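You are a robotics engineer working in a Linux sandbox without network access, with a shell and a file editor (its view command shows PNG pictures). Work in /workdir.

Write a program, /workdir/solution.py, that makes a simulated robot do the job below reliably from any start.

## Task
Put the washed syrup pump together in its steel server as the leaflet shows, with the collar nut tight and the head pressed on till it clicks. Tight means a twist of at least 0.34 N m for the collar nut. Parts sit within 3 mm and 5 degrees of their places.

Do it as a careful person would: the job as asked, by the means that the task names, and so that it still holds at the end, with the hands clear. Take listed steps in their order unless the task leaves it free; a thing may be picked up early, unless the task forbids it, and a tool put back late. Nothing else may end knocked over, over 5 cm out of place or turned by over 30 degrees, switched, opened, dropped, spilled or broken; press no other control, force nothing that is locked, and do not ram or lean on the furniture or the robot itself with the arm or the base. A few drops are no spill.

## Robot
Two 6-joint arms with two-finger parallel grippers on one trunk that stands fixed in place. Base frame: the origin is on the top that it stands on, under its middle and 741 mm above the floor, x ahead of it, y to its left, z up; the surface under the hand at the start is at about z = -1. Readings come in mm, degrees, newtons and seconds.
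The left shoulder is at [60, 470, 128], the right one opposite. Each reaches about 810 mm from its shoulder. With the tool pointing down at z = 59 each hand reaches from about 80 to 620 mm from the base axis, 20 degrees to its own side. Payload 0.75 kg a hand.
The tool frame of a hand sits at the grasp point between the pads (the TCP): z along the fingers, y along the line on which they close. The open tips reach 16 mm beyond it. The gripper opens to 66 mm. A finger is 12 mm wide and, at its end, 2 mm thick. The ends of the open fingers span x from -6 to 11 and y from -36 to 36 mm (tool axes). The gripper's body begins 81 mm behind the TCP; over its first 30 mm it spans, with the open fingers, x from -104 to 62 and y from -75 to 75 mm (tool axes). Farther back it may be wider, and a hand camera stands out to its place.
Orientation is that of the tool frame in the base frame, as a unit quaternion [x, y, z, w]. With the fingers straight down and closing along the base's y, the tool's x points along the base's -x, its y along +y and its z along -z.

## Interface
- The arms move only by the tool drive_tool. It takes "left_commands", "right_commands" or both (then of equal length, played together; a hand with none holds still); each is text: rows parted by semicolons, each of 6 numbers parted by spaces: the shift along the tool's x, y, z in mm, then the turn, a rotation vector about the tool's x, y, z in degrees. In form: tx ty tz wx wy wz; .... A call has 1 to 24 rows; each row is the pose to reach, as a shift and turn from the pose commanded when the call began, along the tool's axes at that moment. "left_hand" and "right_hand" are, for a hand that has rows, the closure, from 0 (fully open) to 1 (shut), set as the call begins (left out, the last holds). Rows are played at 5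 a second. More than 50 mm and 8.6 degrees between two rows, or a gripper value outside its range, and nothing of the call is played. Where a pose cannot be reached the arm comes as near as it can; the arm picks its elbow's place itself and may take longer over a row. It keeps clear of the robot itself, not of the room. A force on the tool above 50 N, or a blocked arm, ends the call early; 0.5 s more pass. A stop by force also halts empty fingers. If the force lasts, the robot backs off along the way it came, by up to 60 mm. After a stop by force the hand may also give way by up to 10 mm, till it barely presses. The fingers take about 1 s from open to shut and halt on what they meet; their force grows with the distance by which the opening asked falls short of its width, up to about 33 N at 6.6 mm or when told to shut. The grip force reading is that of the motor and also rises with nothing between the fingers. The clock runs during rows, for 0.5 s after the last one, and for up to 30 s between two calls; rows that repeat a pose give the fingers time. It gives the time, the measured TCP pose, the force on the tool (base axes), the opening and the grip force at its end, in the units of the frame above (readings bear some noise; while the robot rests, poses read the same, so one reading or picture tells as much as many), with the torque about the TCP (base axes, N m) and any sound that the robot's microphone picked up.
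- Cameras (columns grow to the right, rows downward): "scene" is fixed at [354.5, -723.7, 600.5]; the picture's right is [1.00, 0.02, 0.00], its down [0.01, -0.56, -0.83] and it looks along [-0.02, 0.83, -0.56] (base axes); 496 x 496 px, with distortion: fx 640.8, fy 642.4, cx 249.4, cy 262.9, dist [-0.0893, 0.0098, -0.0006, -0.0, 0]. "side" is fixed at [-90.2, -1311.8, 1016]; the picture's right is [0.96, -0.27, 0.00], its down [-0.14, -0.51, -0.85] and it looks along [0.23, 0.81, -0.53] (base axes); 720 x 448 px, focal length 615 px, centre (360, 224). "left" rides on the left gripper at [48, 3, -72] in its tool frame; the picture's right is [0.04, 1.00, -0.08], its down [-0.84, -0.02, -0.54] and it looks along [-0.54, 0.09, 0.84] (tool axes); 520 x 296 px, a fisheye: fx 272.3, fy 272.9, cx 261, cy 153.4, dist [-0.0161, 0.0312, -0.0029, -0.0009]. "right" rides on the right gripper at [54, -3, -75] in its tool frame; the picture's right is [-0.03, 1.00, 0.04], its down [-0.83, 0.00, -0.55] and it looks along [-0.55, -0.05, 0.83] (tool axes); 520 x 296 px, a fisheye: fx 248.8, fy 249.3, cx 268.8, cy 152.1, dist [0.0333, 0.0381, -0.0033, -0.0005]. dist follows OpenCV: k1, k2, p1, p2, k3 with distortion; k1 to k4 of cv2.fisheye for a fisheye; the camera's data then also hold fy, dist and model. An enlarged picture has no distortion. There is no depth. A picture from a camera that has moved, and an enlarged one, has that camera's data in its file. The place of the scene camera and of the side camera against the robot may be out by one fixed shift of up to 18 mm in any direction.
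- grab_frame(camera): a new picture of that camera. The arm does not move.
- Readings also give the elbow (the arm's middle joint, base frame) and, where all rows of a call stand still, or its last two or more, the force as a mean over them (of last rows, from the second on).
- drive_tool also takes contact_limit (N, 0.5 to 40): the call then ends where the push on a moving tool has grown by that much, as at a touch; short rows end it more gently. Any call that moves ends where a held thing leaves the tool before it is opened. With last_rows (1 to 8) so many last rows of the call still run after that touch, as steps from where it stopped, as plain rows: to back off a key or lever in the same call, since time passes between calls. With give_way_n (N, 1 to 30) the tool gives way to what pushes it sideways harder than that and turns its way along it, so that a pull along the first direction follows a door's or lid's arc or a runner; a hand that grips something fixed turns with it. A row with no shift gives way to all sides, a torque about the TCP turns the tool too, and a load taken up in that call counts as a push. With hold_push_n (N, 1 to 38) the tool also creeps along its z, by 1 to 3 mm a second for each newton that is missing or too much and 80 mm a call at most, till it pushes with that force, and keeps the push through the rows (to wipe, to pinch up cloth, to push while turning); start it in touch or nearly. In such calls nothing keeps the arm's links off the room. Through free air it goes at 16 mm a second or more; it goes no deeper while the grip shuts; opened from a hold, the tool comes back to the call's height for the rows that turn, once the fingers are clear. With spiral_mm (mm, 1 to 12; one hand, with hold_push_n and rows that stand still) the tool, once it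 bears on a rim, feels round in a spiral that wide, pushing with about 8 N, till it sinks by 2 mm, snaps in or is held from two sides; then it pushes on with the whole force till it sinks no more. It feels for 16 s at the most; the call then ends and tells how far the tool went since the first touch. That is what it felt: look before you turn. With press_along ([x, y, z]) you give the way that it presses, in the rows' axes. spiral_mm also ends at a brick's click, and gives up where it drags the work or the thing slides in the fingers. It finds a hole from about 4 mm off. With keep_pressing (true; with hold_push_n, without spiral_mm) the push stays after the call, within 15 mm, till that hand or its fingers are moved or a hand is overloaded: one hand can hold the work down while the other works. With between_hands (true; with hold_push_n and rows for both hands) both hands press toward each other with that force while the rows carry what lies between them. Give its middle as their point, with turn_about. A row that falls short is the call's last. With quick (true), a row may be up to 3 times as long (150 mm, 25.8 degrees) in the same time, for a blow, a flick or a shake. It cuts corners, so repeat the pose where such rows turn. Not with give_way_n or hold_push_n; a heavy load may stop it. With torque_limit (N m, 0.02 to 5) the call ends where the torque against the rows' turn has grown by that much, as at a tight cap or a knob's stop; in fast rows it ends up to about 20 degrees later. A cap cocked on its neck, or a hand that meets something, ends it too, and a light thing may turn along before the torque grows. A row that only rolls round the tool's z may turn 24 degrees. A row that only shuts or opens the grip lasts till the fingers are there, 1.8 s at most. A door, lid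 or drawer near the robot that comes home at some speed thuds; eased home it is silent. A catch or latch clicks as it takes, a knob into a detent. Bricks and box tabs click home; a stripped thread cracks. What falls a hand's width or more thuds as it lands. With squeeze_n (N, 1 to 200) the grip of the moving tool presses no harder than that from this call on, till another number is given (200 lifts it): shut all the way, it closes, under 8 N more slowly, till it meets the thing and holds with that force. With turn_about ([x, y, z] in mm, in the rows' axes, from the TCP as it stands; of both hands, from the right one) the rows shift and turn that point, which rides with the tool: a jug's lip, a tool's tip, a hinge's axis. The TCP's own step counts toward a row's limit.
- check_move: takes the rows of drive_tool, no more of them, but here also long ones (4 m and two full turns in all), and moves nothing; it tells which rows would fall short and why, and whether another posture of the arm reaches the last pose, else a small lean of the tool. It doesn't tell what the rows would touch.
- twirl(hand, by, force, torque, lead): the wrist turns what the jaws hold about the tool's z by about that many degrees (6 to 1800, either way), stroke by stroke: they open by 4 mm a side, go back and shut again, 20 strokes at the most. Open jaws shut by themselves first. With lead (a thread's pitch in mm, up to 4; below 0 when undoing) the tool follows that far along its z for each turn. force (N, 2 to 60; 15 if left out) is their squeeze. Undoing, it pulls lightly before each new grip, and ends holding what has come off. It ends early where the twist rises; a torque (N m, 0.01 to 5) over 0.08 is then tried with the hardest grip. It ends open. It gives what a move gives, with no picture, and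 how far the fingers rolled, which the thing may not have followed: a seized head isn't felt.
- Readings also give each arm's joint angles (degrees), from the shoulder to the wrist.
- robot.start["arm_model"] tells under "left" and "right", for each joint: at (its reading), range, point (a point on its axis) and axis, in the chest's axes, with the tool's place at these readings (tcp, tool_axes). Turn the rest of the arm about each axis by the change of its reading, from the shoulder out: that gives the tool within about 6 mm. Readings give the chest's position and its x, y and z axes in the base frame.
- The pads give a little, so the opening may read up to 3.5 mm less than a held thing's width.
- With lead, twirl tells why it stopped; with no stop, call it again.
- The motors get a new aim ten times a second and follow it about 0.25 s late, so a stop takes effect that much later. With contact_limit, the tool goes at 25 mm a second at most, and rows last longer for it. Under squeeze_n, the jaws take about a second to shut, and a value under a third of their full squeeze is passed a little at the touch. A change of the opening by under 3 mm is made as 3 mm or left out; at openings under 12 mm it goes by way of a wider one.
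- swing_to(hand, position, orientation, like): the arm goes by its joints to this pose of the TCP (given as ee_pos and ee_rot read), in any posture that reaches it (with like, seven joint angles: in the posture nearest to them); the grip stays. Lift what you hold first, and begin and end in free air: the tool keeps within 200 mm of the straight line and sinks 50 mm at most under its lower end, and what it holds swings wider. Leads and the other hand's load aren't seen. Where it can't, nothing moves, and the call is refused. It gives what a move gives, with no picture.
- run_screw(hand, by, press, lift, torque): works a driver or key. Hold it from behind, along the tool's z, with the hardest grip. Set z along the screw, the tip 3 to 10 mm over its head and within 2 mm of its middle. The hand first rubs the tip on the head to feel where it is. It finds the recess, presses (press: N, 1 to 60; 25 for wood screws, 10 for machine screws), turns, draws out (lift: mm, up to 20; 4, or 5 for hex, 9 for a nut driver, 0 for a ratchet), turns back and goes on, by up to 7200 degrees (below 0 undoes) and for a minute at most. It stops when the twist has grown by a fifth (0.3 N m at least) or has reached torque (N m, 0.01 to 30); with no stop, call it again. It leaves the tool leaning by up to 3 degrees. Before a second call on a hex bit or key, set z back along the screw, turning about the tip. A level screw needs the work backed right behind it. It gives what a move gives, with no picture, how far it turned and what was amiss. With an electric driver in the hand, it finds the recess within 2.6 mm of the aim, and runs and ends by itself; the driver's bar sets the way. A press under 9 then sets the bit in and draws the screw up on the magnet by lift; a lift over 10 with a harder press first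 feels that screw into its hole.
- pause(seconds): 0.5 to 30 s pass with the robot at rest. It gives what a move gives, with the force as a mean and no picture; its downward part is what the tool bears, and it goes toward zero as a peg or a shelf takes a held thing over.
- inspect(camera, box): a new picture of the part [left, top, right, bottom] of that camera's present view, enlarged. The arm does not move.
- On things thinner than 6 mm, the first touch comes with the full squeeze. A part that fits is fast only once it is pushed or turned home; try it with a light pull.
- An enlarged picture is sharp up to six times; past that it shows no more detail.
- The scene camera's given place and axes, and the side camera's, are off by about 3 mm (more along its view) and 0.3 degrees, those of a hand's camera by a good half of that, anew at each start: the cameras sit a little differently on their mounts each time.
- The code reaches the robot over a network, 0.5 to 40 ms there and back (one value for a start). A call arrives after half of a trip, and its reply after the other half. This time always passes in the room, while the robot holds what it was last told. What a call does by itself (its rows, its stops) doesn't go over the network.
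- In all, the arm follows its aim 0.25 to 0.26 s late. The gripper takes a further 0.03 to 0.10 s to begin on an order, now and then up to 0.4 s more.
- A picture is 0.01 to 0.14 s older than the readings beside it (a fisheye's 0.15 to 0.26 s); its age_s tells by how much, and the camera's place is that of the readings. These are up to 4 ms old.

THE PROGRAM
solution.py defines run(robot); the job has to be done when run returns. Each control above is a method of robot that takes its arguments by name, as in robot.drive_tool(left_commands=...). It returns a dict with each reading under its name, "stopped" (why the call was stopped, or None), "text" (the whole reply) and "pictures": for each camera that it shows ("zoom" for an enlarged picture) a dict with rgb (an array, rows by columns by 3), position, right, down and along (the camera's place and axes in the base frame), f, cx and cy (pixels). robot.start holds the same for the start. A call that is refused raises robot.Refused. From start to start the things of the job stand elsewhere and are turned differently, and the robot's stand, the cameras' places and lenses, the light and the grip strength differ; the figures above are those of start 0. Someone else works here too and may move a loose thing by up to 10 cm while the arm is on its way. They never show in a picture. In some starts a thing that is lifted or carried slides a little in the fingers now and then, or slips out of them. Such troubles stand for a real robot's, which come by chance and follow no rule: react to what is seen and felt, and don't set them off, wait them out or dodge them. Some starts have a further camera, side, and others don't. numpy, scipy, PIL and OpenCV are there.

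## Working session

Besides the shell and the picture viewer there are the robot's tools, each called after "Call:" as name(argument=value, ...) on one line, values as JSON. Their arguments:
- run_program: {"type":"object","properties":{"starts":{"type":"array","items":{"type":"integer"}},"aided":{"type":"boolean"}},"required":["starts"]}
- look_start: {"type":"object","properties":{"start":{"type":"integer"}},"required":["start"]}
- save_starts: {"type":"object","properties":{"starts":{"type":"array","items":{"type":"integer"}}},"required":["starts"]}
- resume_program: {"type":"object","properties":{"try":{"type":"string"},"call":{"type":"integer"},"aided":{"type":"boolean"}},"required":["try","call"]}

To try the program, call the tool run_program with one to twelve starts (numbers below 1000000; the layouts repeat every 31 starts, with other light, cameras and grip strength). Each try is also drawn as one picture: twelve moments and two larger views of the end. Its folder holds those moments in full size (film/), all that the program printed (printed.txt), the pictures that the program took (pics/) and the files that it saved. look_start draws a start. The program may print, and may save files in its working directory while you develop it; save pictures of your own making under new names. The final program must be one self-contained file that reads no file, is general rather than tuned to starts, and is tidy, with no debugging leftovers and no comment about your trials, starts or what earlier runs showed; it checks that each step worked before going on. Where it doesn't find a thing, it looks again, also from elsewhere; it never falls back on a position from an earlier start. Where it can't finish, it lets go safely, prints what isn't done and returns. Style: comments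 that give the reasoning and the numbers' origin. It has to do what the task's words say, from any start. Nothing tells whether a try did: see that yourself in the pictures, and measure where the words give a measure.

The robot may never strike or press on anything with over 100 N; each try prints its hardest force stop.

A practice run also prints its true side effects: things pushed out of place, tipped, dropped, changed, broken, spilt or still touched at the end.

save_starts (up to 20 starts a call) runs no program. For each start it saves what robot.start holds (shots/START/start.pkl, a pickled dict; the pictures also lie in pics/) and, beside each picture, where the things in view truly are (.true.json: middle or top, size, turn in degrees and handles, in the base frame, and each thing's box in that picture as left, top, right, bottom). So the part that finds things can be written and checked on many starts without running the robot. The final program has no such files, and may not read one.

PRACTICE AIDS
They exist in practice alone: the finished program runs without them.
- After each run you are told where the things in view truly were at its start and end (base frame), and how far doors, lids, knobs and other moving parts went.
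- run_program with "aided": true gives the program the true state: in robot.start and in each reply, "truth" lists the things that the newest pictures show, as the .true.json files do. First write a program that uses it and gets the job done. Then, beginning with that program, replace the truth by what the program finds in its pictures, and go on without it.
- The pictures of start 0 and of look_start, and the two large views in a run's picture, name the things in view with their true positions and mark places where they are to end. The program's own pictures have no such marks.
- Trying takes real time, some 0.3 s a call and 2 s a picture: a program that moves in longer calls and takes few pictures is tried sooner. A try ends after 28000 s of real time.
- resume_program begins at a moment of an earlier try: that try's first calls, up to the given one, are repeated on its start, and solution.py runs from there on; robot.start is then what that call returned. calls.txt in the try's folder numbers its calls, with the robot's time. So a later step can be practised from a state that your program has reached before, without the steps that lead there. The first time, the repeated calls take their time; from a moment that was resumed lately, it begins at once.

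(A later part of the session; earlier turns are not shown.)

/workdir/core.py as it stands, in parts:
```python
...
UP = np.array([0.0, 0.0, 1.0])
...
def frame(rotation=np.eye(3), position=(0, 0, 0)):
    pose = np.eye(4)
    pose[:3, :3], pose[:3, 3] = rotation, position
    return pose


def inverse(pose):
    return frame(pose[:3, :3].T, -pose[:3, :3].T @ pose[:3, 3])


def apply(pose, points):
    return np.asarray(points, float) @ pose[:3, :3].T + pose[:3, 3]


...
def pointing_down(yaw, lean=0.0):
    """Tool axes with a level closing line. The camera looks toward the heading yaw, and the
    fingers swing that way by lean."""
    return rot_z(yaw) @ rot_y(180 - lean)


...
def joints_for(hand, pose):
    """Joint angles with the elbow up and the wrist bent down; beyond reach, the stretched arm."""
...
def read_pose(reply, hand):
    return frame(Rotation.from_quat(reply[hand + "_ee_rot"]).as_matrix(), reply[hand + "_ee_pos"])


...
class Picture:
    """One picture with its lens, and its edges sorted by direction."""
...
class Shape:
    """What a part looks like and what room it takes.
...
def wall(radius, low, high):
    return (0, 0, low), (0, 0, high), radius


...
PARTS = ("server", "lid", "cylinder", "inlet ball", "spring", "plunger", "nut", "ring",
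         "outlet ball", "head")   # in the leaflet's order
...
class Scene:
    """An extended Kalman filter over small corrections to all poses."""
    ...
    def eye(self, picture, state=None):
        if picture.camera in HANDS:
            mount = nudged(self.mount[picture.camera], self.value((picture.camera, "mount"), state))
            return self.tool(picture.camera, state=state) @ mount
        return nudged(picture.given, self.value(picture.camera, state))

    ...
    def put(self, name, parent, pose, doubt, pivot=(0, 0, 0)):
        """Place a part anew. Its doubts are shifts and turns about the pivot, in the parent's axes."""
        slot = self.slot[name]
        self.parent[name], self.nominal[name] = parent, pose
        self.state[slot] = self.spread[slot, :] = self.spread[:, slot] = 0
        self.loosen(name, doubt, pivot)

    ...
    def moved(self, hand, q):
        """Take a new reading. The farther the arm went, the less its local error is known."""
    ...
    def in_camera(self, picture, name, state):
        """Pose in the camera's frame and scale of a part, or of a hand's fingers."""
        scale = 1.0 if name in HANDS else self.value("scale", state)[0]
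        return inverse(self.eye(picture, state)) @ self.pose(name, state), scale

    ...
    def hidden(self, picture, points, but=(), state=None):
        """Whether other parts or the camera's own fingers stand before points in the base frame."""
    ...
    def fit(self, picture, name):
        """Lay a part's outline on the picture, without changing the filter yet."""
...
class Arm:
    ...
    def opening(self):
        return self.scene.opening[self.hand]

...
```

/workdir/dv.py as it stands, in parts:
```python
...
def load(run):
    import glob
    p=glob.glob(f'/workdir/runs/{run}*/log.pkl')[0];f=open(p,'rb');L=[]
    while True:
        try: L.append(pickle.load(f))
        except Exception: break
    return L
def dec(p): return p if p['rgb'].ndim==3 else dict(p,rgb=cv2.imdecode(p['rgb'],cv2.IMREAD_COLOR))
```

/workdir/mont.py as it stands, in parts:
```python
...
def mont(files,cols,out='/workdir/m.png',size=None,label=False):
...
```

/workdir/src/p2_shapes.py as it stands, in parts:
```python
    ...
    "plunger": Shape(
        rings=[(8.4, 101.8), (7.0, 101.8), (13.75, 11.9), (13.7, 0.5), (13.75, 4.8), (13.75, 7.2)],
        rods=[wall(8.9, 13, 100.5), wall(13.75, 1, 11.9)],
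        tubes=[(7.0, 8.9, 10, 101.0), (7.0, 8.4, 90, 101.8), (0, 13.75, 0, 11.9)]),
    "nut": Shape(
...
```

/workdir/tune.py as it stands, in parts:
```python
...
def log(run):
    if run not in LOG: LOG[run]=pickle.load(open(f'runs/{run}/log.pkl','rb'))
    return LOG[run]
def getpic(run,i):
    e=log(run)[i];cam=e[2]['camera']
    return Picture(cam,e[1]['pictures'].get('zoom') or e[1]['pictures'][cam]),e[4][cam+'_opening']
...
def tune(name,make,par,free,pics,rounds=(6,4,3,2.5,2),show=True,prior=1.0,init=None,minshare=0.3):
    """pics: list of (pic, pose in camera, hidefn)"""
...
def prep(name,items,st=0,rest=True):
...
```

```bash
cd /workdir && cat src/p5_plan.py src/p7_job.py devtail.py e3.py build.py
```

```text
# ---------------------------------------------------------------------------------------------
# Planning: what is in the way, how to take a part, and how to get there
# ---------------------------------------------------------------------------------------------

def block_points(low, high, spacing=14):
    """Points on the faces of a box."""
    axes = [np.linspace(a, b, int((b - a) / spacing) + 2) for a, b in zip(low, high)]
    grid = np.array(list(itertools.product(*axes)))
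    return grid[np.any((grid == low) | (grid == high), axis=1)]


BODY_POINTS = np.vstack([block_points(*block) for block in GRIPPER_BLOCKS])


def finger_points(opening):
    points = []
    for side in (1, -1):
        for low, high in itertools.pairwise(finger_corners(opening, side)):
            cuts = np.linspace(low, high, int((low[0, 2] - high[0, 2]) / 7) + 2)
            points += [*cuts, *(cuts + np.roll(cuts, 1, axis=1)) / 2]
    return np.vstack(points)


class Wedge:
    """A leaflet on its easel. The pose's origin is the middle of its foot, x points into it."""

    SLANT = 17.0   # of its face from the vertical

    def __init__(self, pose, width):
        self.pose, self.width = pose, width
        self.back = inverse(pose)

    def distance(self, points):
        x, y, z = apply(self.back, points).T
        slant = np.radians(self.SLANT)
        # Its height and depth are 0.63 and 0.46 of its width.
        return np.max([z * np.sin(slant) - x * np.cos(slant), abs(y) - self.width / 2,
                       z - 0.64 * self.width, x - 0.47 * self.width], axis=0)


class Post:
    """Anything else in the way, as an upright cylinder."""

    def __init__(self, x, y, radius, top):
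        self.middle, self.radius, self.top = np.array([x, y]), radius, top

    def distance(self, points):
        return np.maximum(norm(points[:, :2] - self.middle, axis=1) - self.radius, points[:, 2] - self.top)


class Grasp:
    """How a part is taken: across this width, with its axis at this height lying this far
    beyond the TCP, best at this lean of the tool, and with this squeeze."""

    def __init__(self, width, height, depth, lean, force):
        self.width, self.height, self.depth, self.lean, self.force = width, height, depth, lean, force


GRASPS = {
    "lid": Grasp(43.4, 21.0, 9.0, 10, 200), "cylinder": Grasp(43.0, 95.5, 10.0, 15, 25),
    "ball": Grasp(12.7, 6.35, 12.0, 0, 15), "spring": Grasp(24.0, 35.0, 8.0, 15, 12),
    "plunger": Grasp(17.8, 91.0, 6.0, 15, 20), "nut": Grasp(54.6, 13.0, 9.0, 0, 200),
    "ring": Grasp(29.2, 7.0, 11.5, 5, 15), "head": Grasp(45.0, 21.5, 10.0, 10, 200),
}


class Seat:
    """Where a part ends: on which part and how high its foot is on that one; how high its foot
    is when it enters, and when it is let go."""

    def __init__(self, parent, rest, entry, release):
        self.parent, self.rest, self.entry, self.release = parent, rest, entry, release


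SEATS = {
    "lid": Seat("server", 90.8, 97.8, 90.8),
    "cylinder": Seat("lid", -61.5, 29.7, -59.0),
    "inlet ball": Seat("cylinder", 5.0, 99.8, 92.0),
    "spring": Seat("cylinder", 12.0, 99.8, 76.0),
    "plunger": Seat("cylinder", 55.0, 99.8, 58.0),
    "nut": Seat("lid", 19.4, 78.0, 29.0),
    "ring": Seat("nut", 22.4, 53.0, 24.0),
    "outlet ball": Seat("plunger", 80.0, 101.8, 100.0),
    "head": Seat("plunger", 85.0, 101.8, 95.0),
}


def grasp_of(name):
    return GRASPS[name.split()[-1]]


class Planner:
    """Checks poses against the reach of the arms and against all that stands on the table."""

    LEANS = (0, 5, 10, 15, 20, 26, 32, 38)
    BACK_OFF = 45.0   # along the fingers: there the camera has the part in full view, and near

    def __init__(self, scene):
        self.scene = scene
        # The camera mast at the origin and the feet of the arms.
        self.fixtures = [Post(0, 0, 50, 1000), *(Post(*SHOULDER[hand][:2], 75, 100) for hand in HANDS)]
        self.clutter = []

    def distance(self, points, but=()):
        """From each point to the nearest thing, the table and things in the hands aside."""
        gap = np.full(len(points), 60.0)
        low, high = points.min(axis=0) - 60, points.max(axis=0) + 60
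        for name, parent in self.scene.parent.items():
            if name not in but and parent not in HANDS:
                pose, shape = self.scene.pose(name), shape_of(name)
                if np.all(pose[:3, 3] > low - 105) and np.all(pose[:3, 3] < high + 105):
                    gap = np.minimum(gap, shape.distance(apply(inverse(pose), points) / self.scene.scale))
        for thing in (*self.fixtures, *self.clutter):
            gap = np.minimum(gap, thing.distance(points))
        return gap

    def room(self, hand, pose, opening, touching=(), load=None):
        """The least gap around gripper, forearm and load; the fingers may touch the named parts.

        What is far from the fingertips is known less well and counts as 6 mm nearer.
        """
        elbow, wrist, _ = arm_points(hand, joints_for(hand, pose))
        near = finger_points(opening) if load is None else np.vstack([finger_points(opening), load])
        body = apply(pose, BODY_POINTS)
        return min(self.distance(apply(pose, near), touching).min(),
                   self.distance(body).min() - 6, body[:, 2].min() - self.scene.table - 6,
                   self.distance(np.linspace(wrist, elbow, 8)).min() - 38)

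    def strain(self, hand, poses):
        """How awkward the poses are for the arm: 0 is easy, and beyond its range infinite."""
        q = np.array([self.scene.joints_at(hand, pose) for pose in poses])
        spare = np.minimum(q - JOINT_LOW, JOINT_HIGH - q).min()
        return np.inf if spare < 0 else max(0, 1 - spare / 15) ** 2 + (abs(q[:, 3]).max() / 70) ** 2

    def tool_at(self, name, place, yaw, lean):
        """The tool's pose when it holds the part upright with its foot at the place."""
        grasp, axes = grasp_of(name), pointing_down(yaw, lean)
        return frame(axes, place + grasp.height * self.scene.scale * UP - axes @ (PAD_X, 0, grasp.depth))

    def opening_for(self, name):
        return min(FULL_OPENING, grasp_of(name).width + 18)

    def pick_cost(self, hand, name, place, yaw, lean):
        pose = self.tool_at(name, place, yaw, lean)
        back = shifted(pose, -self.BACK_OFF * pose[:3, 2])
        poses = [pose, nudged(pose, step_between(pose, back) / 2), back, shifted(pose, 40 * UP)]
        cost = self.strain(hand, poses)
        if cost < np.inf:
            room = min(self.room(hand, p, self.opening_for(name), (name,)) for p in poses)
            cost += np.inf if room < 2.5 else 6 / (room - 1)
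        return cost

    def seat_place(self, name, height):
        """Where a part's foot is at this height over the part that takes it."""
        stack, link = 0.0, SEATS[name].parent
        while self.scene.parent.get(link) in (None, "table", *HANDS) and link != "server":
            stack, link = stack + SEATS[link].rest, SEATS[link].parent
        return self.scene.points(link, (0, 0, stack + height))

    def place_cost(self, hand, name, yaw, lean):
        seat = SEATS[name]
        poses = [self.tool_at(name, self.seat_place(name, height), yaw, lean)
                 for height in (seat.entry + 22, seat.release)]
        cost = self.strain(hand, poses)
        if cost < np.inf:
            room = min(self.room(hand, pose, self.opening_for(name), PARTS) for pose in poses)
            cost += np.inf if room < 5 else 6 / (room - 1)
        return cost

    def yaws(self, hand, place):
        return heading(place - SHOULDER[hand]) + np.arange(-120, 121, 15)

    def grips(self, name, hands=HANDS):
        """All ways to take a part where it stands: (cost, hand, yaw, lean), the best first."""
        pose = self.scene.pose(name)
        ways = []
        for hand in hands:
            for yaw, lean in itertools.product(self.yaws(hand, pose[:3, 3]), self.LEANS):
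                # The head's spout has to pass between the fingers.
                if name != "head" or abs(wrap(heading(pose[:, 0]) - yaw, 180)) < 32:
                    cost = (self.pick_cost(hand, name, pose[:3, 3], yaw, lean)
                            + ((lean - grasp_of(name).lean) / 22) ** 2
                            + (wrap(yaw - heading(pose[:3, 3] - SHOULDER[hand])) / 150) ** 2)
                    ways.append((cost, hand, yaw, lean))
        return sorted(way for way in ways if way[0] < np.inf)

    def place_yaw(self, hand, name, lean, twist):
        """The best yaw of the tool at the seat, with its cost. Twist is the part's yaw less the
        tool's: lid and spout have to lie square to the server."""
        server = self.scene.pose("server")
        outward = heading(server[:3, 3] - SHOULDER[hand])
        if name in ("lid", "head"):
            yaws = outward + wrap(heading(server[:, 0]) - twist - outward + np.arange(0, 360, 90))
        else:
            yaws = self.yaws(hand, server[:3, 3])
        return min((self.place_cost(hand, name, yaw, lean) + ((yaw - outward) / 100) ** 2, yaw) for yaw in yaws)

    def direct(self, name):
        """The best way for one hand to take a part and seat it, or None."""
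        best, known = (np.inf, None), {}
        for cost, hand, yaw, lean in self.grips(name):
            if cost > best[0]:
                break
            twist = heading(self.scene.pose(name)[:, 0]) - yaw if name in ("lid", "head") else 0
            if (hand, lean, twist) not in known:
                known[hand, lean, twist] = self.place_yaw(hand, name, lean, twist)[0]
            best = min(best, (cost + known[hand, lean, twist], (hand, yaw, lean)), key=lambda pair: pair[0])
        return best[1]

    def load_points(self, hand):
        name = self.scene.held_by(hand)
        return None if name is None else apply(self.scene.relative(name), self.scene.scale * shape_of(name).skin)

    def within_reach(self, hand, pose):
        """The pose, drawn in toward the shoulder or pushed out as far as its reach demands."""
        outward = unit((pose[:3, 3] - SHOULDER[hand]) * (1, 1, 0))
        for shift in (0, *itertools.chain(*((-d, d) for d in range(10, 250, 10)))):
            if in_range(self.scene.joints_at(hand, shifted(pose, shift * outward))):
                return shifted(pose, shift * outward)
        return None

    def route(self, hand, goal):
        """Poses up, round the shoulder and down to the goal, no higher than needed."""
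        start, load = self.scene.tool(hand), self.load_points(hand)
        opening = self.scene.opening[hand]
        wanted = min(22, *(self.room(hand, pose, opening, load=load) - 2 for pose in (start, goal)))
        best = (-np.inf, None)
        for height in max(start[2, 3], goal[2, 3]) + np.arange(0, 260, 30):
            tops = [self.within_reach(hand, shifted(pose, (height - pose[2, 3]) * UP)) for pose in (start, goal)]
            if tops[0] is None or tops[1] is None:
                continue
            across = [self.within_reach(hand, pose) for pose in arc(hand, *tops)]
            if any(pose is None for pose in across):
                continue
            legs = [between(start, tops[0], 30, 7), across, between(tops[1], goal, 30, 7)]
            gaps = [min(self.room(hand, pose, opening, load=load) for pose in leg) for leg in legs]
            # The arm trails its rows and cuts corners, so the way across needs more room.
            lowest = min(apply(pose, finger_points(opening) if load is None else load)[:, 2].min() for pose in across)
            spare = min(gaps[0] - wanted, gaps[2] - wanted, gaps[1] - 22, lowest - self.scene.table - 35)
            best = max(best, (spare, legs), key=lambda pair: pair[0])
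            if spare >= 0:
                break
        if best[0] < -14:
            raise Trouble(f"no clear way for the {hand} hand")
        return best[1]


def arc(hand, start, end):
    """Poses between two others, swinging round the shoulder as the arm itself does."""
    foot = frame(position=SHOULDER[hand])
    angles = [heading(pose[:3, 3] - SHOULDER[hand]) for pose in (start, end)]
    first, last = (inverse(foot @ frame(rot_z(a))) @ pose for a, pose in zip(angles, (start, end)))
    spins = [heading(-pose[:3, 0]) for pose in (first, last)]
    first, last = (frame(rot_z(-spin) @ pose[:3, :3], pose[:3, 3]) for spin, pose in zip(spins, (first, last)))
    step, swing, spin = step_between(first, last), angles[1] - angles[0], spins[1] - spins[0]
    length = norm(step[:3]) + np.radians(abs(swing)) * max(first[0, 3], last[0, 3])
    count = int(max(length / 38, (abs(swing + spin) + norm(step[3:])) / 7)) + 1
    return [foot @ frame(rot_z(angles[0] + share * swing))
            @ nudged(nudged(first, share * step), np.r_[0, 0, 0, 0, 0, spins[0] + share * spin])
            for share in np.arange(1, count + 1) / count]


# ---------------------------------------------------------------------------------------------
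# The job
# ---------------------------------------------------------------------------------------------

def report(*words):
    print(*words)


class Job:
    """Looks, takes and seats the parts one by one."""

    def __init__(self, robot):
        self.robot, self.scene = robot, Scene(robot.start)
        self.arms = {hand: Arm(robot, self.scene, hand) for hand in HANDS}
        self.plan = Planner(self.scene)
        self.lenses = {camera: Picture(camera, data) for camera, data in robot.start["pictures"].items()}
        for hand in HANDS:
            self.scene.see(self.lenses[hand], hand)

    # ----- looking -----

    def zoom(self, camera, points, margin=8):
        """An enlarged picture that holds these points, or None if the camera does not see them."""
        lens = self.lenses[camera]
        pixels = lens.project(apply(inverse(self.scene.eye(lens)), points))
        pixels = pixels[lens.holds(pixels, -25)]
        if not len(pixels):
            return None
        middle = (pixels.min(axis=0) + pixels.max(axis=0)) / 2
        half = max(np.ptp(pixels, axis=0).max() / 2 + margin, lens.size[0] / 12)   # sharp up to six times
        low, high = np.maximum(middle - half, 0), np.minimum(middle + half, lens.size)
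        reply = self.robot.inspect(camera=camera, box=[int(v) for v in (*low, *high)])
        return Picture(camera, reply["pictures"]["zoom"])

    def see_all(self, picture, first=()):
        """Fit the named parts and then all others that show, the plainest first."""
        counts = {name: len(self.scene.samples(picture, name, self.scene.state)[1]) for name in self.scene.parent}
        order = sorted(counts, key=lambda name: (name.endswith(("ball", "spring")), name not in first, -counts[name]))
        return {name: self.scene.see(picture, name) for name in order if counts[name] >= 20 or name in first}

    def look(self, camera, *names, points=None, margin=10):
        if points is None:
            points = np.vstack([self.scene.points(name, shape_of(name).skin) for name in names])
        picture = self.zoom(camera, points, margin)
        return dict.fromkeys(names, Fit()) if picture is None else self.see_all(picture, names)

    def look_wide(self, camera, *names):
        return self.see_all(Picture(camera, self.robot.grab_frame(camera=camera)["pictures"][camera]), names)

    # ----- moving -----

    def travel(self, arm, goal):
        legs = self.plan.route(arm.hand, goal)
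        for leg in legs:
            if leg is legs[-1] or norm(step_between(arm.pose, leg[-1])) > 3:
                stopped = arm.follow([self.scene.joints_at(arm.hand, pose) for pose in leg], rest=1 + 2 * (leg is legs[-1]))
                if stopped:
                    raise Trouble(stopped)

    def park(self, arm):
        side = np.sign(SHOULDER[arm.hand][1])
        self.travel(arm, frame(pointing_down(side * 25, 10), SHOULDER[arm.hand] + (220, side * 100, 170)))

    # ----- taking -----

    def take(self, name, arm, yaw, lean):
        scene, grasp = self.scene, grasp_of(name)

        def goal(back=0.0):
            pose = self.plan.tool_at(name, scene.pose(name)[:3, 3], yaw, lean)
            return shifted(pose, -back * pose[:3, 2])

        arm.grip(self.plan.opening_for(name))
        above = goal(self.plan.BACK_OFF + 30)
        self.travel(arm, self.plan.within_reach(arm.hand, shifted(above, max(0, 135 - above[2, 3]) * UP)))
        self.look_wide(arm.hand, name)
        arm.glide(goal(self.plan.BACK_OFF))
        if not self.look(arm.hand, name)[name]:
            raise Trouble(f"the {name} is not where it was")
        arm.glide(goal(12), step=15)
        pad = (PAD_X, 0, grasp.depth)
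        arm.settle(goal(6), pad, np.array([1.5, 1.5, 2, 2, 2, 3]))
        arm.settle(goal(), pad, np.array([1.0, 1.0, 1.0, 2, 2, 3]))
        arm.grip(0, grasp.force)
        report(name, "gripped", arm.opening, arm.reply[arm.hand + "_grasp_force"], arm.miss(goal(), pad))
        if not -4.5 < arm.opening - grasp.width * scene.scale < 2:
            raise Trouble(f"the fingers missed the {name}")
        held = inverse(arm.pose) @ scene.pose(name)
        middle = grasp.height * scene.scale * UP
        held[1, 3] -= apply(held, middle)[1]   # the fingers centre it
        scene.put(name, arm.hand, held, [1.2, 0.3, 1.2, 1.2, 2.5, 1.5], middle)
        arm.glide(shifted(arm.pose, 35 * UP), step=12)
        self.look(arm.hand, name)

    # ----- seating -----

    def holding(self, arm, name, place, yaw):
        """The tool's pose at which the part in the hand stands upright with its foot at the place."""
        held = self.scene.relative(name)
        up = held[:3, 2]   # in tool axes
        ahead = unit(np.cross((0, 1, 0), up))
        axes = rot_z(yaw) @ np.array([ahead, np.cross(up, ahead), up])
        return frame(axes, place - axes @ held[:3, 3])
# ---- dev only ----
import pickle, sys, time, os
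sys.path.insert(0, '/workdir')
np.set_printoptions(precision=2, suppress=True, linewidth=200)
class Logged:
    def __init__(s, robot):
        s.robot, s.start, s.Refused, s.n = robot, robot.start, robot.Refused, 0
        s.f = open('log.pkl', 'wb'); s.last = robot.start; s.put('start', {}, robot.start)
    def put(s, name, kw, r):
        r = dict(r)
        if r.get('pictures'):
            r['pictures'] = {k: dict(p, rgb=cv2.imencode('.png', np.asarray(p['rgb']))[1]) for k, p in r['pictures'].items()}
        pickle.dump((name, kw, r), s.f); s.f.flush()
    def __getattr__(s, name):
        def call(**kw):
            s.n += 1
            try: r = getattr(s.robot, name)(**kw)
            except s.Refused as e:
                s.put(name, kw, {'refused': str(e)}); raise
            s.put(name, kw, r); s.last = r
            return r
        return call

NAME={'syrup server':'server','server lid':'lid','pump cylinder':'cylinder','pump spring':'spring','pump plunger':'plunger','collar nut':'nut','portion ring':'ring','pump head':'head'}
def aid(job):
    """places from the truth instead of the survey"""
    th=job.robot.start['truth'];sc=job.scene;balls=['inlet ball','outlet ball']
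    s=[t['size'][1]/93.1 for t in th if t['name']=='pump head'];s=s[0] if s else 1
    for t in th:
        n=NAME.get(t['name']) or (balls.pop(0) if t['name']=='valve ball' and balls else None)
        c=np.array(t['centre'],float);yaw=t['yaw']
        if n=='head': c=c+rot_z(yaw)@[0,24*s,0];yaw-=90
        if n: sc.put(n,'table',frame(rot_z(yaw),(c[0],c[1],0)),[1,1,0,0,0,1])
        elif t['name']=='leaflet':
            R=rot_z(yaw+90);job.plan.clutter.append(Wedge(frame(R,np.r_[c[:2],t['foot_top_z'][0]]-R[:,0]*t['size'][1]/2),t['size'][0]))
        else:
            w,d=t['size'][:2];R=rot_z(yaw);r=min(w,d)/2
            for k in np.linspace(-1,1,int(max(w,d)/r)):
                p=c+k*R@([w/2-r,0,0] if w>d else [0,d/2-r,0]);job.plan.clutter.append(Post(p[0],p[1],r*1.2,t['foot_top_z'][1]))
def tr(job,name):
    k={v:k for k,v in NAME.items()}.get(name,'valve ball')
    return [(t['centre'],t['yaw'],t['tilt'],t['foot_top_z']) for t in job.robot.last.get('truth',[]) if t['name']==k]
_see_all=Job.see_all
def see_all(self,picture,first=()):
    r=_see_all(self,picture,first);n=self.robot.n
    print(f'  #{n}',picture.camera[0],' '.join(f"{k[:3]}:{100*f.share:.0f}/{f.surprise:.1f}{'' if f else '!'}" for k,f in r.items() if f.samples or k in first))
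    im=picture.rgb.copy()
    for k in r:
        o,P,N,c=self.scene.samples(picture,k,self.scene.state)
        if not len(P): continue
        u=picture.project(P);d,f=picture.nearest_edge(u,N,2.0)
        for a,ok in zip(u,f&(abs(d)<1.3)): cv2.circle(im,tuple(int(v) for v in np.round(a*8)),7,((0,255,0) if r[k] else (255,255,0)) if ok else (255,0,255),-1,cv2.LINE_AA,3)
    cv2.imwrite(f'v{n:04d}.jpg',im[...,::-1],[1,92])
    return r
Job.see_all=see_all
def run(robot):
    job=Job(Logged(robot));aid(job);sc=job.scene
    for name in ['cylinder','nut','ring','outlet ball','plunger','lid','head','spring']:
        t=time.time();g=job.plan.grips(name);print(name,g[0],round(time.time()-t,1))
        _,h,yaw,lean=g[0];a=job.arms[h]
        job.park(job.arms[[x for x in HANDS if x!=h][0]])
        p0=sc.pose(name)
        try: job.take(name,a,yaw,lean)
        except Trouble as e: print(e);a.grip(66);a.glide(shifted(a.pose,60*UP));continue
        print('held',step_between(sc.nominal[name],sc.relative(name)),'tilt',round(tilt_of(sc.pose(name)),1),'op',a.opening,tr(job,name),sc.pose(name)[:3,3])
        T=job.holding(a,name,p0[:3,3]*(1,1,0)+sc.table*UP,yaw);foot=sc.relative(name)[:3,3]
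        a.glide(shifted(T,8*UP),12);a.settle(shifted(T,4*UP),foot,np.array([1,1,1.5,1,1,3.]));a.glide(shifted(T,-1*UP),free=False)
        print('down',a.miss(T,foot),a.reply[h+'_force'])
        P=sc.pose(name);a.grip(job.plan.opening_for(name));sc.put(name,'table',frame(rot_z(heading(P[:,0])),P[:3,3]*(1,1,0)),[1.5,1.5,0,0,0,3])
        a.glide(shifted(a.pose,-45*a.pose[:3,2]),15);job.look(h,name);print('left at',sc.pose(name)[:3,3]-P[:3,3],tr(job,name))
import glob,sys
def core(): return ''.join(open(f).read() for f in sorted(glob.glob('/workdir/src/p*.py')))
open('/workdir/core.py','w').write(core())
if len(sys.argv)>1:
    tail='' if sys.argv[1]=='final' else '\n\n'+open('/workdir/devtail.py').read()+'\n'+open(sys.argv[1]).read()
    open('/workdir/solution.py','w').write(core()+tail)
```

```bash
cd /workdir && cat dv.py tune.py t7.py mont.py
```

```text
from core import *
import pickle,json,time
from mont import mont
np.set_printoptions(precision=3,suppress=True,linewidth=200)
NAME={'syrup server':'server','server lid':'lid','pump cylinder':'cylinder','pump spring':'spring','pump plunger':'plunger','collar nut':'nut','portion ring':'ring','pump head':'head'}
def true_parts(things):
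    out={};s=[t['size'][0]/93.3 if 0 else t['size'][1]/93.3 for t in things if t['name']=='pump head'];s=s[0] if s else 1
    balls=['inlet ball','outlet ball']
    for t in things:
        n=NAME.get(t['name']) or (balls.pop(0) if t['name']=='valve ball' and balls else None)
        if not n: continue
        c=np.array(t['centre'],float);yaw=t['yaw']
        if n=='head': c=c+rot_z(yaw)@[0,24*s,0];yaw-=90
        out[n]=(c[0],c[1],yaw,t['foot_top_z'][0],t['tilt'])
    return out
def start_truth(st):
    th={}
    for c in('scene','side','left','right'):
        try:
            for t in json.load(open(f'/workdir/shots/{st}/pics/000_{c}.true.json'))['things']: th[(t['name'],tuple(t['centre']))]=t
        except FileNotFoundError: pass
    return list(th.values())
def draw(sc,pic,names,k=1,im=None):
    im=cv2.resize(pic.rgb,None,fx=k,fy=k,interpolation=cv2.INTER_CUBIC) if im is None else im
    for n in names:
        o,P,N,c=sc.samples(pic,n,sc.state)
        if not len(P): continue
        u=pic.project(P);d,f=pic.nearest_edge(u,N,2.0)
        for a,ok in zip(u,f&(abs(d)<1.3)):
            cv2.circle(im,tuple(int(v) for v in np.round(((a+0.5)*k-0.5)*8)),7,(0,255,0) if ok else (255,0,255),-1,cv2.LINE_AA,3)
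    return im
def load(run):
    import glob
    p=glob.glob(f'/workdir/runs/{run}*/log.pkl')[0];f=open(p,'rb');L=[]
    while True:
        try: L.append(pickle.load(f))
        except Exception: break
    return L
def dec(p): return p if p['rgb'].ndim==3 else dict(p,rgb=cv2.imdecode(p['rgb'],cv2.IMREAD_COLOR))
"""shape tuning: free pose per picture, shared parameters"""
from dv import *
from scipy.optimize import least_squares
import core
LOG={}
def log(run):
    if run not in LOG: LOG[run]=pickle.load(open(f'runs/{run}/log.pkl','rb'))
    return LOG[run]
def getpic(run,i):
    e=log(run)[i];cam=e[2]['camera']
    return Picture(cam,e[1]['pictures'].get('zoom') or e[1]['pictures'][cam]),e[4][cam+'_opening']
def scene0(run,st=0):
    sc=Scene(log(run)[0][1])
    sc.state[sc.slot['scale']]=1;sc.spread[0,0]=1e-6
    sc.state[sc.slot['table']]=-1
    for n,(x,y,yaw,z,t) in true_parts(start_truth(st)).items():
        sc.put(n,'table',frame(rot_z(yaw),(x,y,0)),[.4,.4,0,0,0,.5])
    return sc
def allcurves(sh,eye):
    cs=[*sh.curves,*sh.outlines(eye)]
    return cs
def tune(name,make,par,free,pics,rounds=(6,4,3,2.5,2),show=True,prior=1.0,init=None,minshare=0.3):
    """pics: list of (pic, pose in camera, hidefn)"""
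    par=dict(par);p0=dict(par);poses=[p[1] for p in pics]
    for reach in rounds:
        sh=make(**par);obs=[]
        for (pic,_,hide),T in zip(pics,poses):
            P,Tn,c=sh.edges(inverse(T)[:3,3]);P=apply(T,P)
            ok=pic.holds(pic.project(P))&~hide(P);P,Tn,c=P[ok],Tn[ok],c[ok]
            N=pic.normals(P,Tn@T[:3,:3].T);u=pic.project(P);d,f=pic.nearest_edge(u,N,reach)
            obs.append((( u+d[:,None]*N)[f],N[f],c[f]))
        def res(x,per=False):
            pp=dict(par);pp.update({k:x[i] for i,k in enumerate(free)});s=make(**pp);out=[];info=[]
            for j,((pic,_,_),T,(U,N,c)) in enumerate(zip(pics,poses,obs)):
                T2=nudged(T,x[len(free)+6*j:][:6]);cs=allcurves(s,inverse(T2)[:3,3])
                for k in np.unique(c):
                    if k>=len(cs): out.append(np.zeros((c==k).sum()));continue
                    P=apply(T2,cs[k][0]);tn=cs[k][1]@T2[:3,:3].T
                    u=pic.project(P);n=pic.normals(P,tn);Uk=U[c==k]
                    a=((Uk[:,None]-u[None])**2).sum(2).argmin(1)
                    r=((Uk-u[a])*n[a]).sum(1);out.append(r);info.append((j,k,len(r),np.median(r),np.median(abs(r))))
                out.append(x[len(free)+6*j:][:6]*0.05)
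            if per: return info
            return np.concatenate(out+[np.array([(x[i]-p0[k])/prior for i,k in enumerate(free)])])
        x0=np.r_[[par[k] for k in free],np.zeros(6*len(pics))]
        def jac(x):
            r=res(x);J=[]
            for i in range(len(x)):
                y=x.copy();y[i]+=1e-4;d=(res(y)-r)/1e-4;d[abs(d)>200]=0;J.append(d)
            return np.array(J).T
        x=x0.copy()
        for it in range(3):
            r=res(x);J=jac(x);w=1/(1+(r/(reach/4))**2);w[-len(free):]=1
            H=J.T@(w[:,None]*J);x=x-np.linalg.solve(H+1e-6*np.eye(len(x)),J.T@(w*r))
        info=res(x,True)
        par.update({k:float(x[i]) for i,k in enumerate(free)});poses=[nudged(T,x[len(free)+6*j:][:6]) for j,T in enumerate(poses)]
    sd=np.sqrt(np.diag(np.linalg.inv(H)))
    print(name,' '.join(f'{k}={par[k]:.2f}({sd[i]:.2f})' for i,k in enumerate(free)),'med',round(np.median(abs(r)),2))
    ims=[];sh=make(**par)
    for (pic,_,hide),T in zip(pics,poses):
        im=pic.rgb.copy();P,Tn,c=sh.edges(inverse(T)[:3,3]);P=apply(T,P);ok=pic.holds(pic.project(P))&~hide(P);P,Tn=P[ok],Tn[ok]
        u=pic.project(P);d,f=pic.nearest_edge(u,pic.normals(P,Tn@T[:3,:3].T),2.0)
        for a,o in zip(u,f&(abs(d)<1.3)): cv2.circle(im,tuple(int(v) for v in np.round(a*8)),9,(0,255,0) if o else (255,0,255),-1,cv2.LINE_AA,3)
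        ims.append(im)
    return par,poses,ims
def prep(name,items,st=0,rest=True):
    out=[]
    for run,i in items:
        sc=scene0(run,st)
        # start from the rough arm errors known for start 0
        pic,op=getpic(run,i);cam=pic.camera
        sc.moved(cam,joints_for(cam,pic.given@inverse(sc.mount[cam])));sc.opening[cam]=op
        j=i
        while not log(run)[j][0].startswith('raw'): j-=1
        raw,_=getpic(run,j)
        if name=='server': sc.loosen(name,[40,40,0,0,0,10] if run[:3]=='007' else [0]*6)
        for _ in range(3):
            f=max((sc.fit(raw,name) for _ in range(3)),key=lambda f:f.share)
            if f.state is not None: sc.state=f.state;sc.spread=f.spread*0.5+0.02*sc.spread
        f=sc.fit(pic,name)
        if f.state is not None: sc.state=f.state
        T,s=sc.in_camera(pic,name,sc.state);T[:3,3]/=s
        out.append((pic,T,lambda P,sc=sc,pic=pic:sc.hidden(pic,apply(sc.eye(pic),P),list(PARTS))))
    return out
A,B='007_start0','008_start0'
from tune import *
ims=[]
def cyl(rf,h,rc,ri,hc,zf,rb,z0):
    return Shape(rings=[(rf,h),(rc,h),(ri,hc),(rf,zf),(rb,z0)],rods=[wall(rb,1,zf-1),wall(rf,zf,h)],tubes=[(ri,rb,0,95),(ri,rf,zf,hc),(rc,rf,95,h)])
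P=dict(rf=21.5,h=99.6,rc=15.0,ri=13.4,hc=98.1,zf=91.2,rb=17.6,z0=0)
core.SHAPES['cylinder']=cyl(**P)
par,_,im=tune('cyl',cyl,P,['rf','rc','ri','hc','zf','rb'],prep('cylinder',[(A,56),(B,6),(B,7),(B,8),(B,13)]));ims+=[im[0],im[1],im[4]]
def pl(rt,ri,h,rs,rp,zp,z1,z2,z0):
    return Shape(rings=[(rt,h),(ri,h),(rp,zp),(rp,z0),(rp,z1),(rp,z2)],rods=[wall(rs,zp+1,h-1),wall(rp,1,zp)],tubes=[(ri,rs,10,h-.7),(ri,rt,90,h),(0,rp,0,zp)])
P=dict(rt=8.3,ri=6.9,h=101.7,rs=8.8,rp=13.2,zp=12,z1=4.8,z2=7.4,z0=0.5)
core.SHAPES['plunger']=pl(**P)
par,_,im=tune('pl',pl,P,['rt','ri','rs','rp','zp','z1','z2'],prep('plunger',[(A,89),(A,94),(B,37),(B,38),(B,39),(B,44)]));ims+=im
def nut(r,h,ri,rw,r0):
    return Shape(rings=[(r,h),(ri,h),(r0,0)],rods=[wall(rw,0,h)],tubes=[(ri,r,0,h)])
P=dict(r=27.1,h=22.5,ri=9.5,rw=27.4,r0=27.3)
par,_,im=tune('nut',nut,P,['h','ri','rw','r0'],prep('nut',[(A,36),(A,41),(B,18)]));ims+=im[1:]
def ring(r,h,rc,ri,hc,r0):
    return Shape(rings=[(r,h),(rc,h),(ri,hc),(r0,0)],rods=[wall(r,0,h)],tubes=[(ri,r,0,hc),(rc,r,9,h)])
P=dict(r=14.6,h=13.6,rc=10.3,ri=9.2,hc=12.6,r0=14.6)
par,_,im=tune('ring',ring,P,['h','rc','ri','hc'],prep('ring',[(A,46),(A,51)]));ims+=im[1:]
def head(rt,h,r,z1,z2,rb,zs,rs,x1,z3,x2,z4):
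    return Shape(rings=[(rt,h),(r,z1),(r,z2),(rb,0)],rods=[wall(r,z2,z1),wall(rb,0,14),((23,0,zs),(56,0,zs),rs),((x1,0,z3),(x2,0,z4),rs)],tubes=[(0,rb,0,18),(0,r,z2,z1),(0,rt,20,h)],period=360)
P=dict(rt=18.6,h=29.3,r=22.5,z1=25.3,z2=17.4,rb=15.7,zs=19.5,rs=4.6,x1=61,z3=16,x2=66,z4=7)
par,_,im=tune('head',head,P,['rt','z1','z2','rb','zs','rs','x1','x2'],prep('head',[(A,109),(A,114),(B,49),(B,54)]),prior=2);ims+=im[1:3]
def srv(w,h,wi,wj,hj):
    return Shape(squares=[(w,h),(wi,h),(wj,hj)],lines=[[(x,y,20),(x,y,h)] for x in(-w,w) for y in(-w,w)],boxes=[(wj,w,0,hj),(wi,w,90,h)],period=90)
P=dict(w=60.7,h=98,wi=48.5,wj=47,hj=96.5)
par,_,im=tune('srv',srv,P,['wi','wj','hj'],prep('server',[(A,71)]));ims+=im
mont(ims,5,size=400)
import sys
from PIL import Image, ImageDraw
def mont(files,cols,out='/workdir/m.png',size=None,label=False):
    ims=[Image.open(f).convert('RGB') if isinstance(f,str) else Image.fromarray(f) for f in files]
    if size: ims=[m.resize((size,int(m.height*size/m.width)),Image.LANCZOS) for m in ims]
    w=max(m.width for m in ims);h=max(m.height for m in ims)
    W=Image.new('RGB',(w*cols,h*((len(ims)+cols-1)//cols)))
    d=ImageDraw.Draw(W)
    for i,m in enumerate(ims):
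        W.paste(m,((i%cols)*w,(i//cols)*h))
        if label: d.text(((i%cols)*w+3,(i//cols)*h+3),label[i] if isinstance(label,list) else files[i][-40:],fill=(255,255,0))
    W.save(out)
if __name__=='__main__':
    mont(sys.argv[3:],int(sys.argv[1]),size=int(sys.argv[2]) or None,label=True)
```

View /workdir/start0/pics/000_scene.png

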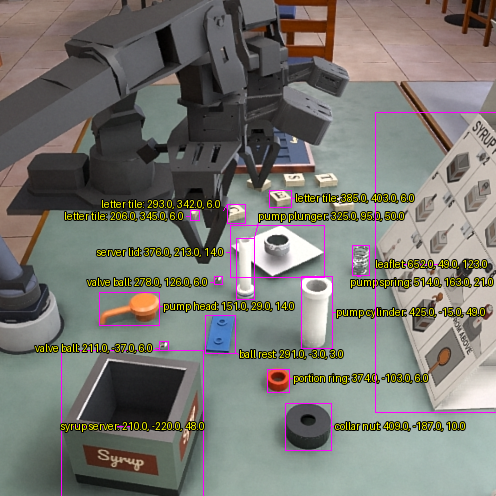

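```bash
cd /workdir && cat > t13.py <<'E'
from dv import *
L=load('013')
for i in (121,122,123,127,128,129):
    print(i,L[i][0],{k:v for k,v in L[i][1].items() if 'commands' not in k})
idx=[i for i,e in enumerate(L) if e[0]=='inspect']
print(idx)
ims=[dec(L[i][2]['pictures']['zoom'])['rgb'] for i in (122,128,idx[-1])]
print([m.shape for m in ims])
mont(ims,3)
E
python3 build.py; python3 t13.py
```

```text
121 drive_tool {}
122 inspect {'camera': 'left', 'box': [159, 0, 291, 127]}
123 drive_tool {}
127 drive_tool {}
128 inspect {'camera': 'left', 'box': [125, 0, 319, 193]}
129 drive_tool {}
[10, 21, 29, 36, 47, 53, 61, 74, 83, 91, 99, 112, 122, 128, 141, 148, 155, 161, 171, 177, 185, 195]
[(520, 520, 3), (520, 520, 3), (520, 520, 3)]
```

View /workdir/m.png

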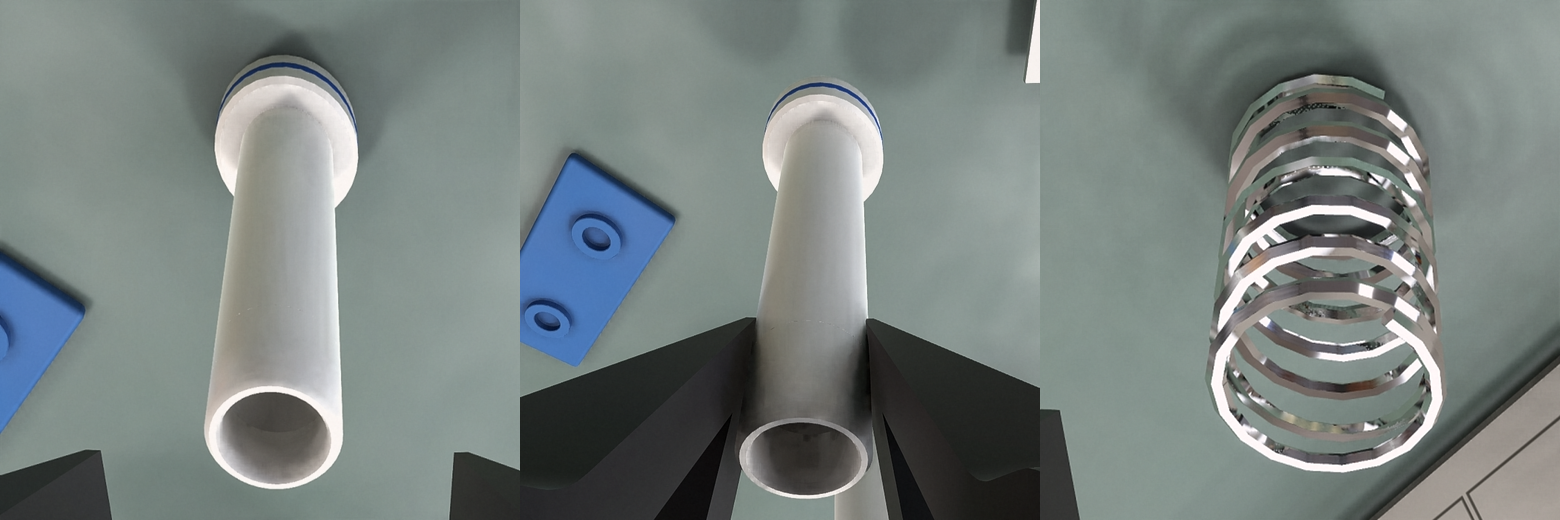

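```bash
cd /workdir && cat > rp.py <<'E'
"""replay a logged run through the filter, up to a call"""
from dv import *
def pic_of(L,i):
    name,kw,r=L[i];cam=kw['camera']
    return Picture(cam,dec(r['pictures'].get('zoom') or r['pictures'][cam]))
def start_of(L):
    s=dict(L[0][2]);s['pictures']={k:dec(p) for k,p in s['pictures'].items()};return s
def state_at(L,i):
    j=i
    while 'left_ee_pos' not in L[j][2]: j-=1
    return L[j][2]
E
cat > t14.py <<'E'
from tune import *
from rp import *
L=load('013');ims=[]
def item(name,i,xy,held=None):
    sc=Scene(start_of(L));sc.state[0]=1;sc.spread[0,0]=1e-6
    r=state_at(L,i);pic=pic_of(L,i);h=pic.camera
    sc.moved(h,joints_for(h,read_pose(r,h)));sc.opening[h]=r[h+'_opening']
    if held is None: sc.put(name,'table',frame(position=(*xy,0)),[1,1,0,0,0,180])
    else: sc.put(name,h,held,[1,1,1,2,2,2],(0,0,91))
    f=max((sc.fit(pic,name) for _ in range(8)),key=lambda f:f.share);print(name,i,f.share)
    sc.state=f.state
    T,s=sc.in_camera(pic,name,sc.state)
    return pic,T,lambda P:sc.hidden(pic,apply(sc.eye(pic),P),list(PARTS))
def pl(rt,ri,h,rs,rp,zp,z1,z2,z0,hs):
    return Shape(rings=[(rt,h),(ri,h),(rp,zp),(rp,z0),(rp,z1),(rp,z2),(rs,hs)],rods=[wall(rs,zp+1,h-1),wall(rp,1,zp)],tubes=[(ri,rs,10,hs),(ri,rt,90,h),(0,rp,0,zp)])
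P=dict(rt=8.2,ri=7.1,h=101.5,rs=8.9,rp=13.75,zp=11.9,z1=4.8,z2=7.2,z0=0.5,hs=100.5)
ax=pointing_down(0,15);held=inverse(frame(ax,91*UP-ax@(3.5,0,6)))
its=[item('plunger',122,(325,95)),item('plunger',128,None,held)]+prep('plunger',[(A,89),(A,94),(B,37),(B,38),(B,39),(B,44)])
par,_,im=tune('pl',pl,P,['rt','ri','rs','rp','zp','z1','z2','hs'],its,rounds=(8,6,4,3,2.5,2));ims+=im[:4]
def sp(ro,ri,h,rw,r0,z0):
    return Shape(rings=[(ro,h),(ri,h),(r0,z0)],rods=[wall(rw,2,h-1)],tubes=[(ri,ro,0,h)])
P=dict(ro=12.1,ri=10.3,h=41.3,rw=12.1,r0=12.1,z0=1.2)
for run in (A,B):
    print([(i,e[0]) for i,e in enumerate(log(run)) if 'spring' in e[0]])
its=[item('spring',195,(514,163))]
par,_,im=tune('sp',sp,P,['ro','ri','rw','r0'],its,rounds=(8,6,4,3,2.5,2));ims+=im
mont(ims,5,size=400)
E
python3 t14.py
```

```text
plunger 122 0.8324324324324325
plunger 128 0.7954545454545454
pl rt=8.28(0.04) ri=7.34(0.04) rs=8.92(0.03) rp=13.81(0.03) zp=11.86(0.05) z1=4.72(0.05) z2=7.16(0.05) hs=100.56(0.04) med 0.23
[(98, 'raw:pump spring'), (99, 'obj:pump spring'), (103, 'raw:pump spring'), (104, 'obj:pump spring')]
[(58, 'raw:pump spring'), (59, 'obj:pump spring')]
spring 195 0.44155844155844154
sp ro=11.60(0.22) ri=10.09(0.18) rw=12.27(0.13) r0=12.25(0.19) med 0.4
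```

View /workdir/m.png

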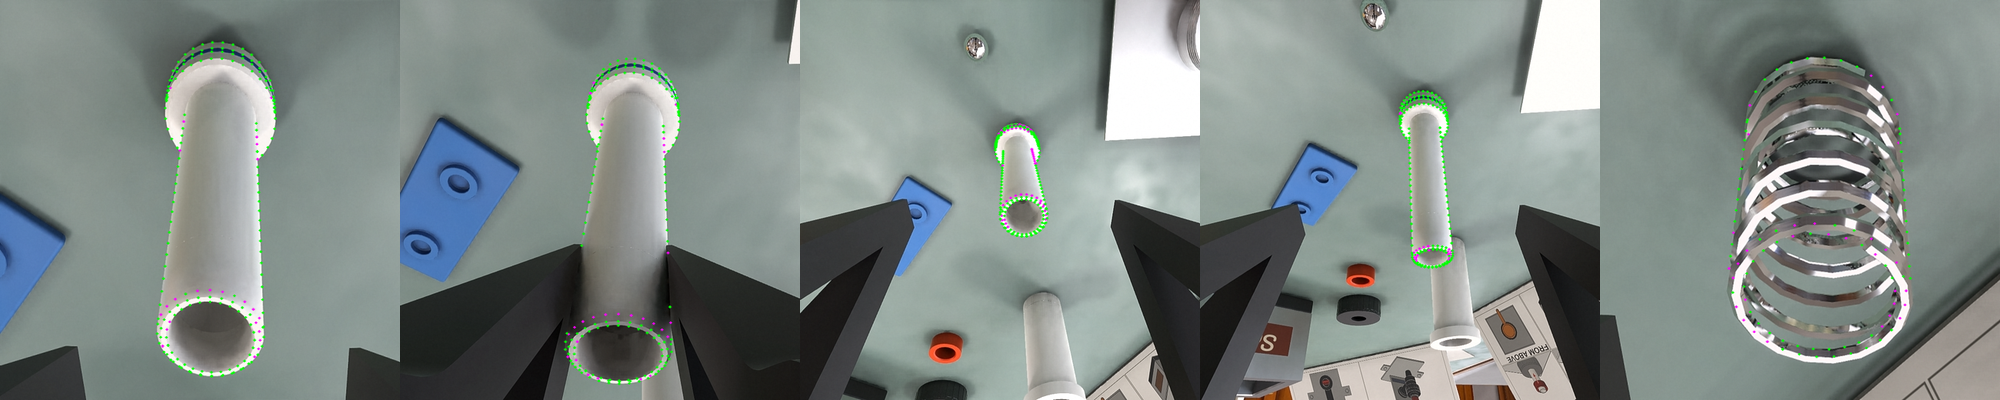

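```bash
cd /workdir && sed -i 's/rings=\[(8.4, 101.8), (7.0, 101.8), (13.75, 11.9), (13.7, 0.5), (13.75, 4.8), (13.75, 7.2)\]/rings=[(8.3, 101.5), (7.3, 101.5), (13.8, 11.9), (13.75, 0.5), (13.8, 4.7), (13.8, 7.2)]/; s/rods=\[wall(8.9, 13, 100.5), wall(13.75, 1, 11.9)\]/rods=[wall(8.9, 13, 100.5), wall(13.8, 1, 11.9)]/; s/tubes=\[(7.0, 8.9, 10, 101.0), (7.0, 8.4, 90, 101.8), (0, 13.75, 0, 11.9)\]/tubes=[(7.3, 8.9, 10, 100.6), (7.3, 8.3, 90, 101.5), (0, 13.8, 0, 11.9)]/' src/p2_shapes.py && python3 build.py && cat > t15.py <<'E'
from tune import *
from rp import *
L=load('013')
im=dec(L[195][2]['pictures']['zoom'])['rgb']
ims=[cv2.resize(im[50:490,100:460],None,fx=2,fy=2,interpolation=cv2.INTER_CUBIC)]
for run,i in((A,99),(A,104),(B,59)):
    p,_=getpic(run,i);m=p.rgb;h,w=m.shape[:2];ims.append(cv2.resize(m[h//2-147:h//2+146,w//2-100:w//2+100],None,fx=3,fy=3,interpolation=cv2.INTER_CUBIC))
cv2.imwrite('m.png',np.hstack([m[:879] for m in ims])[...,::-1])
E
python3 t15.py
```

```text
(no output)
```

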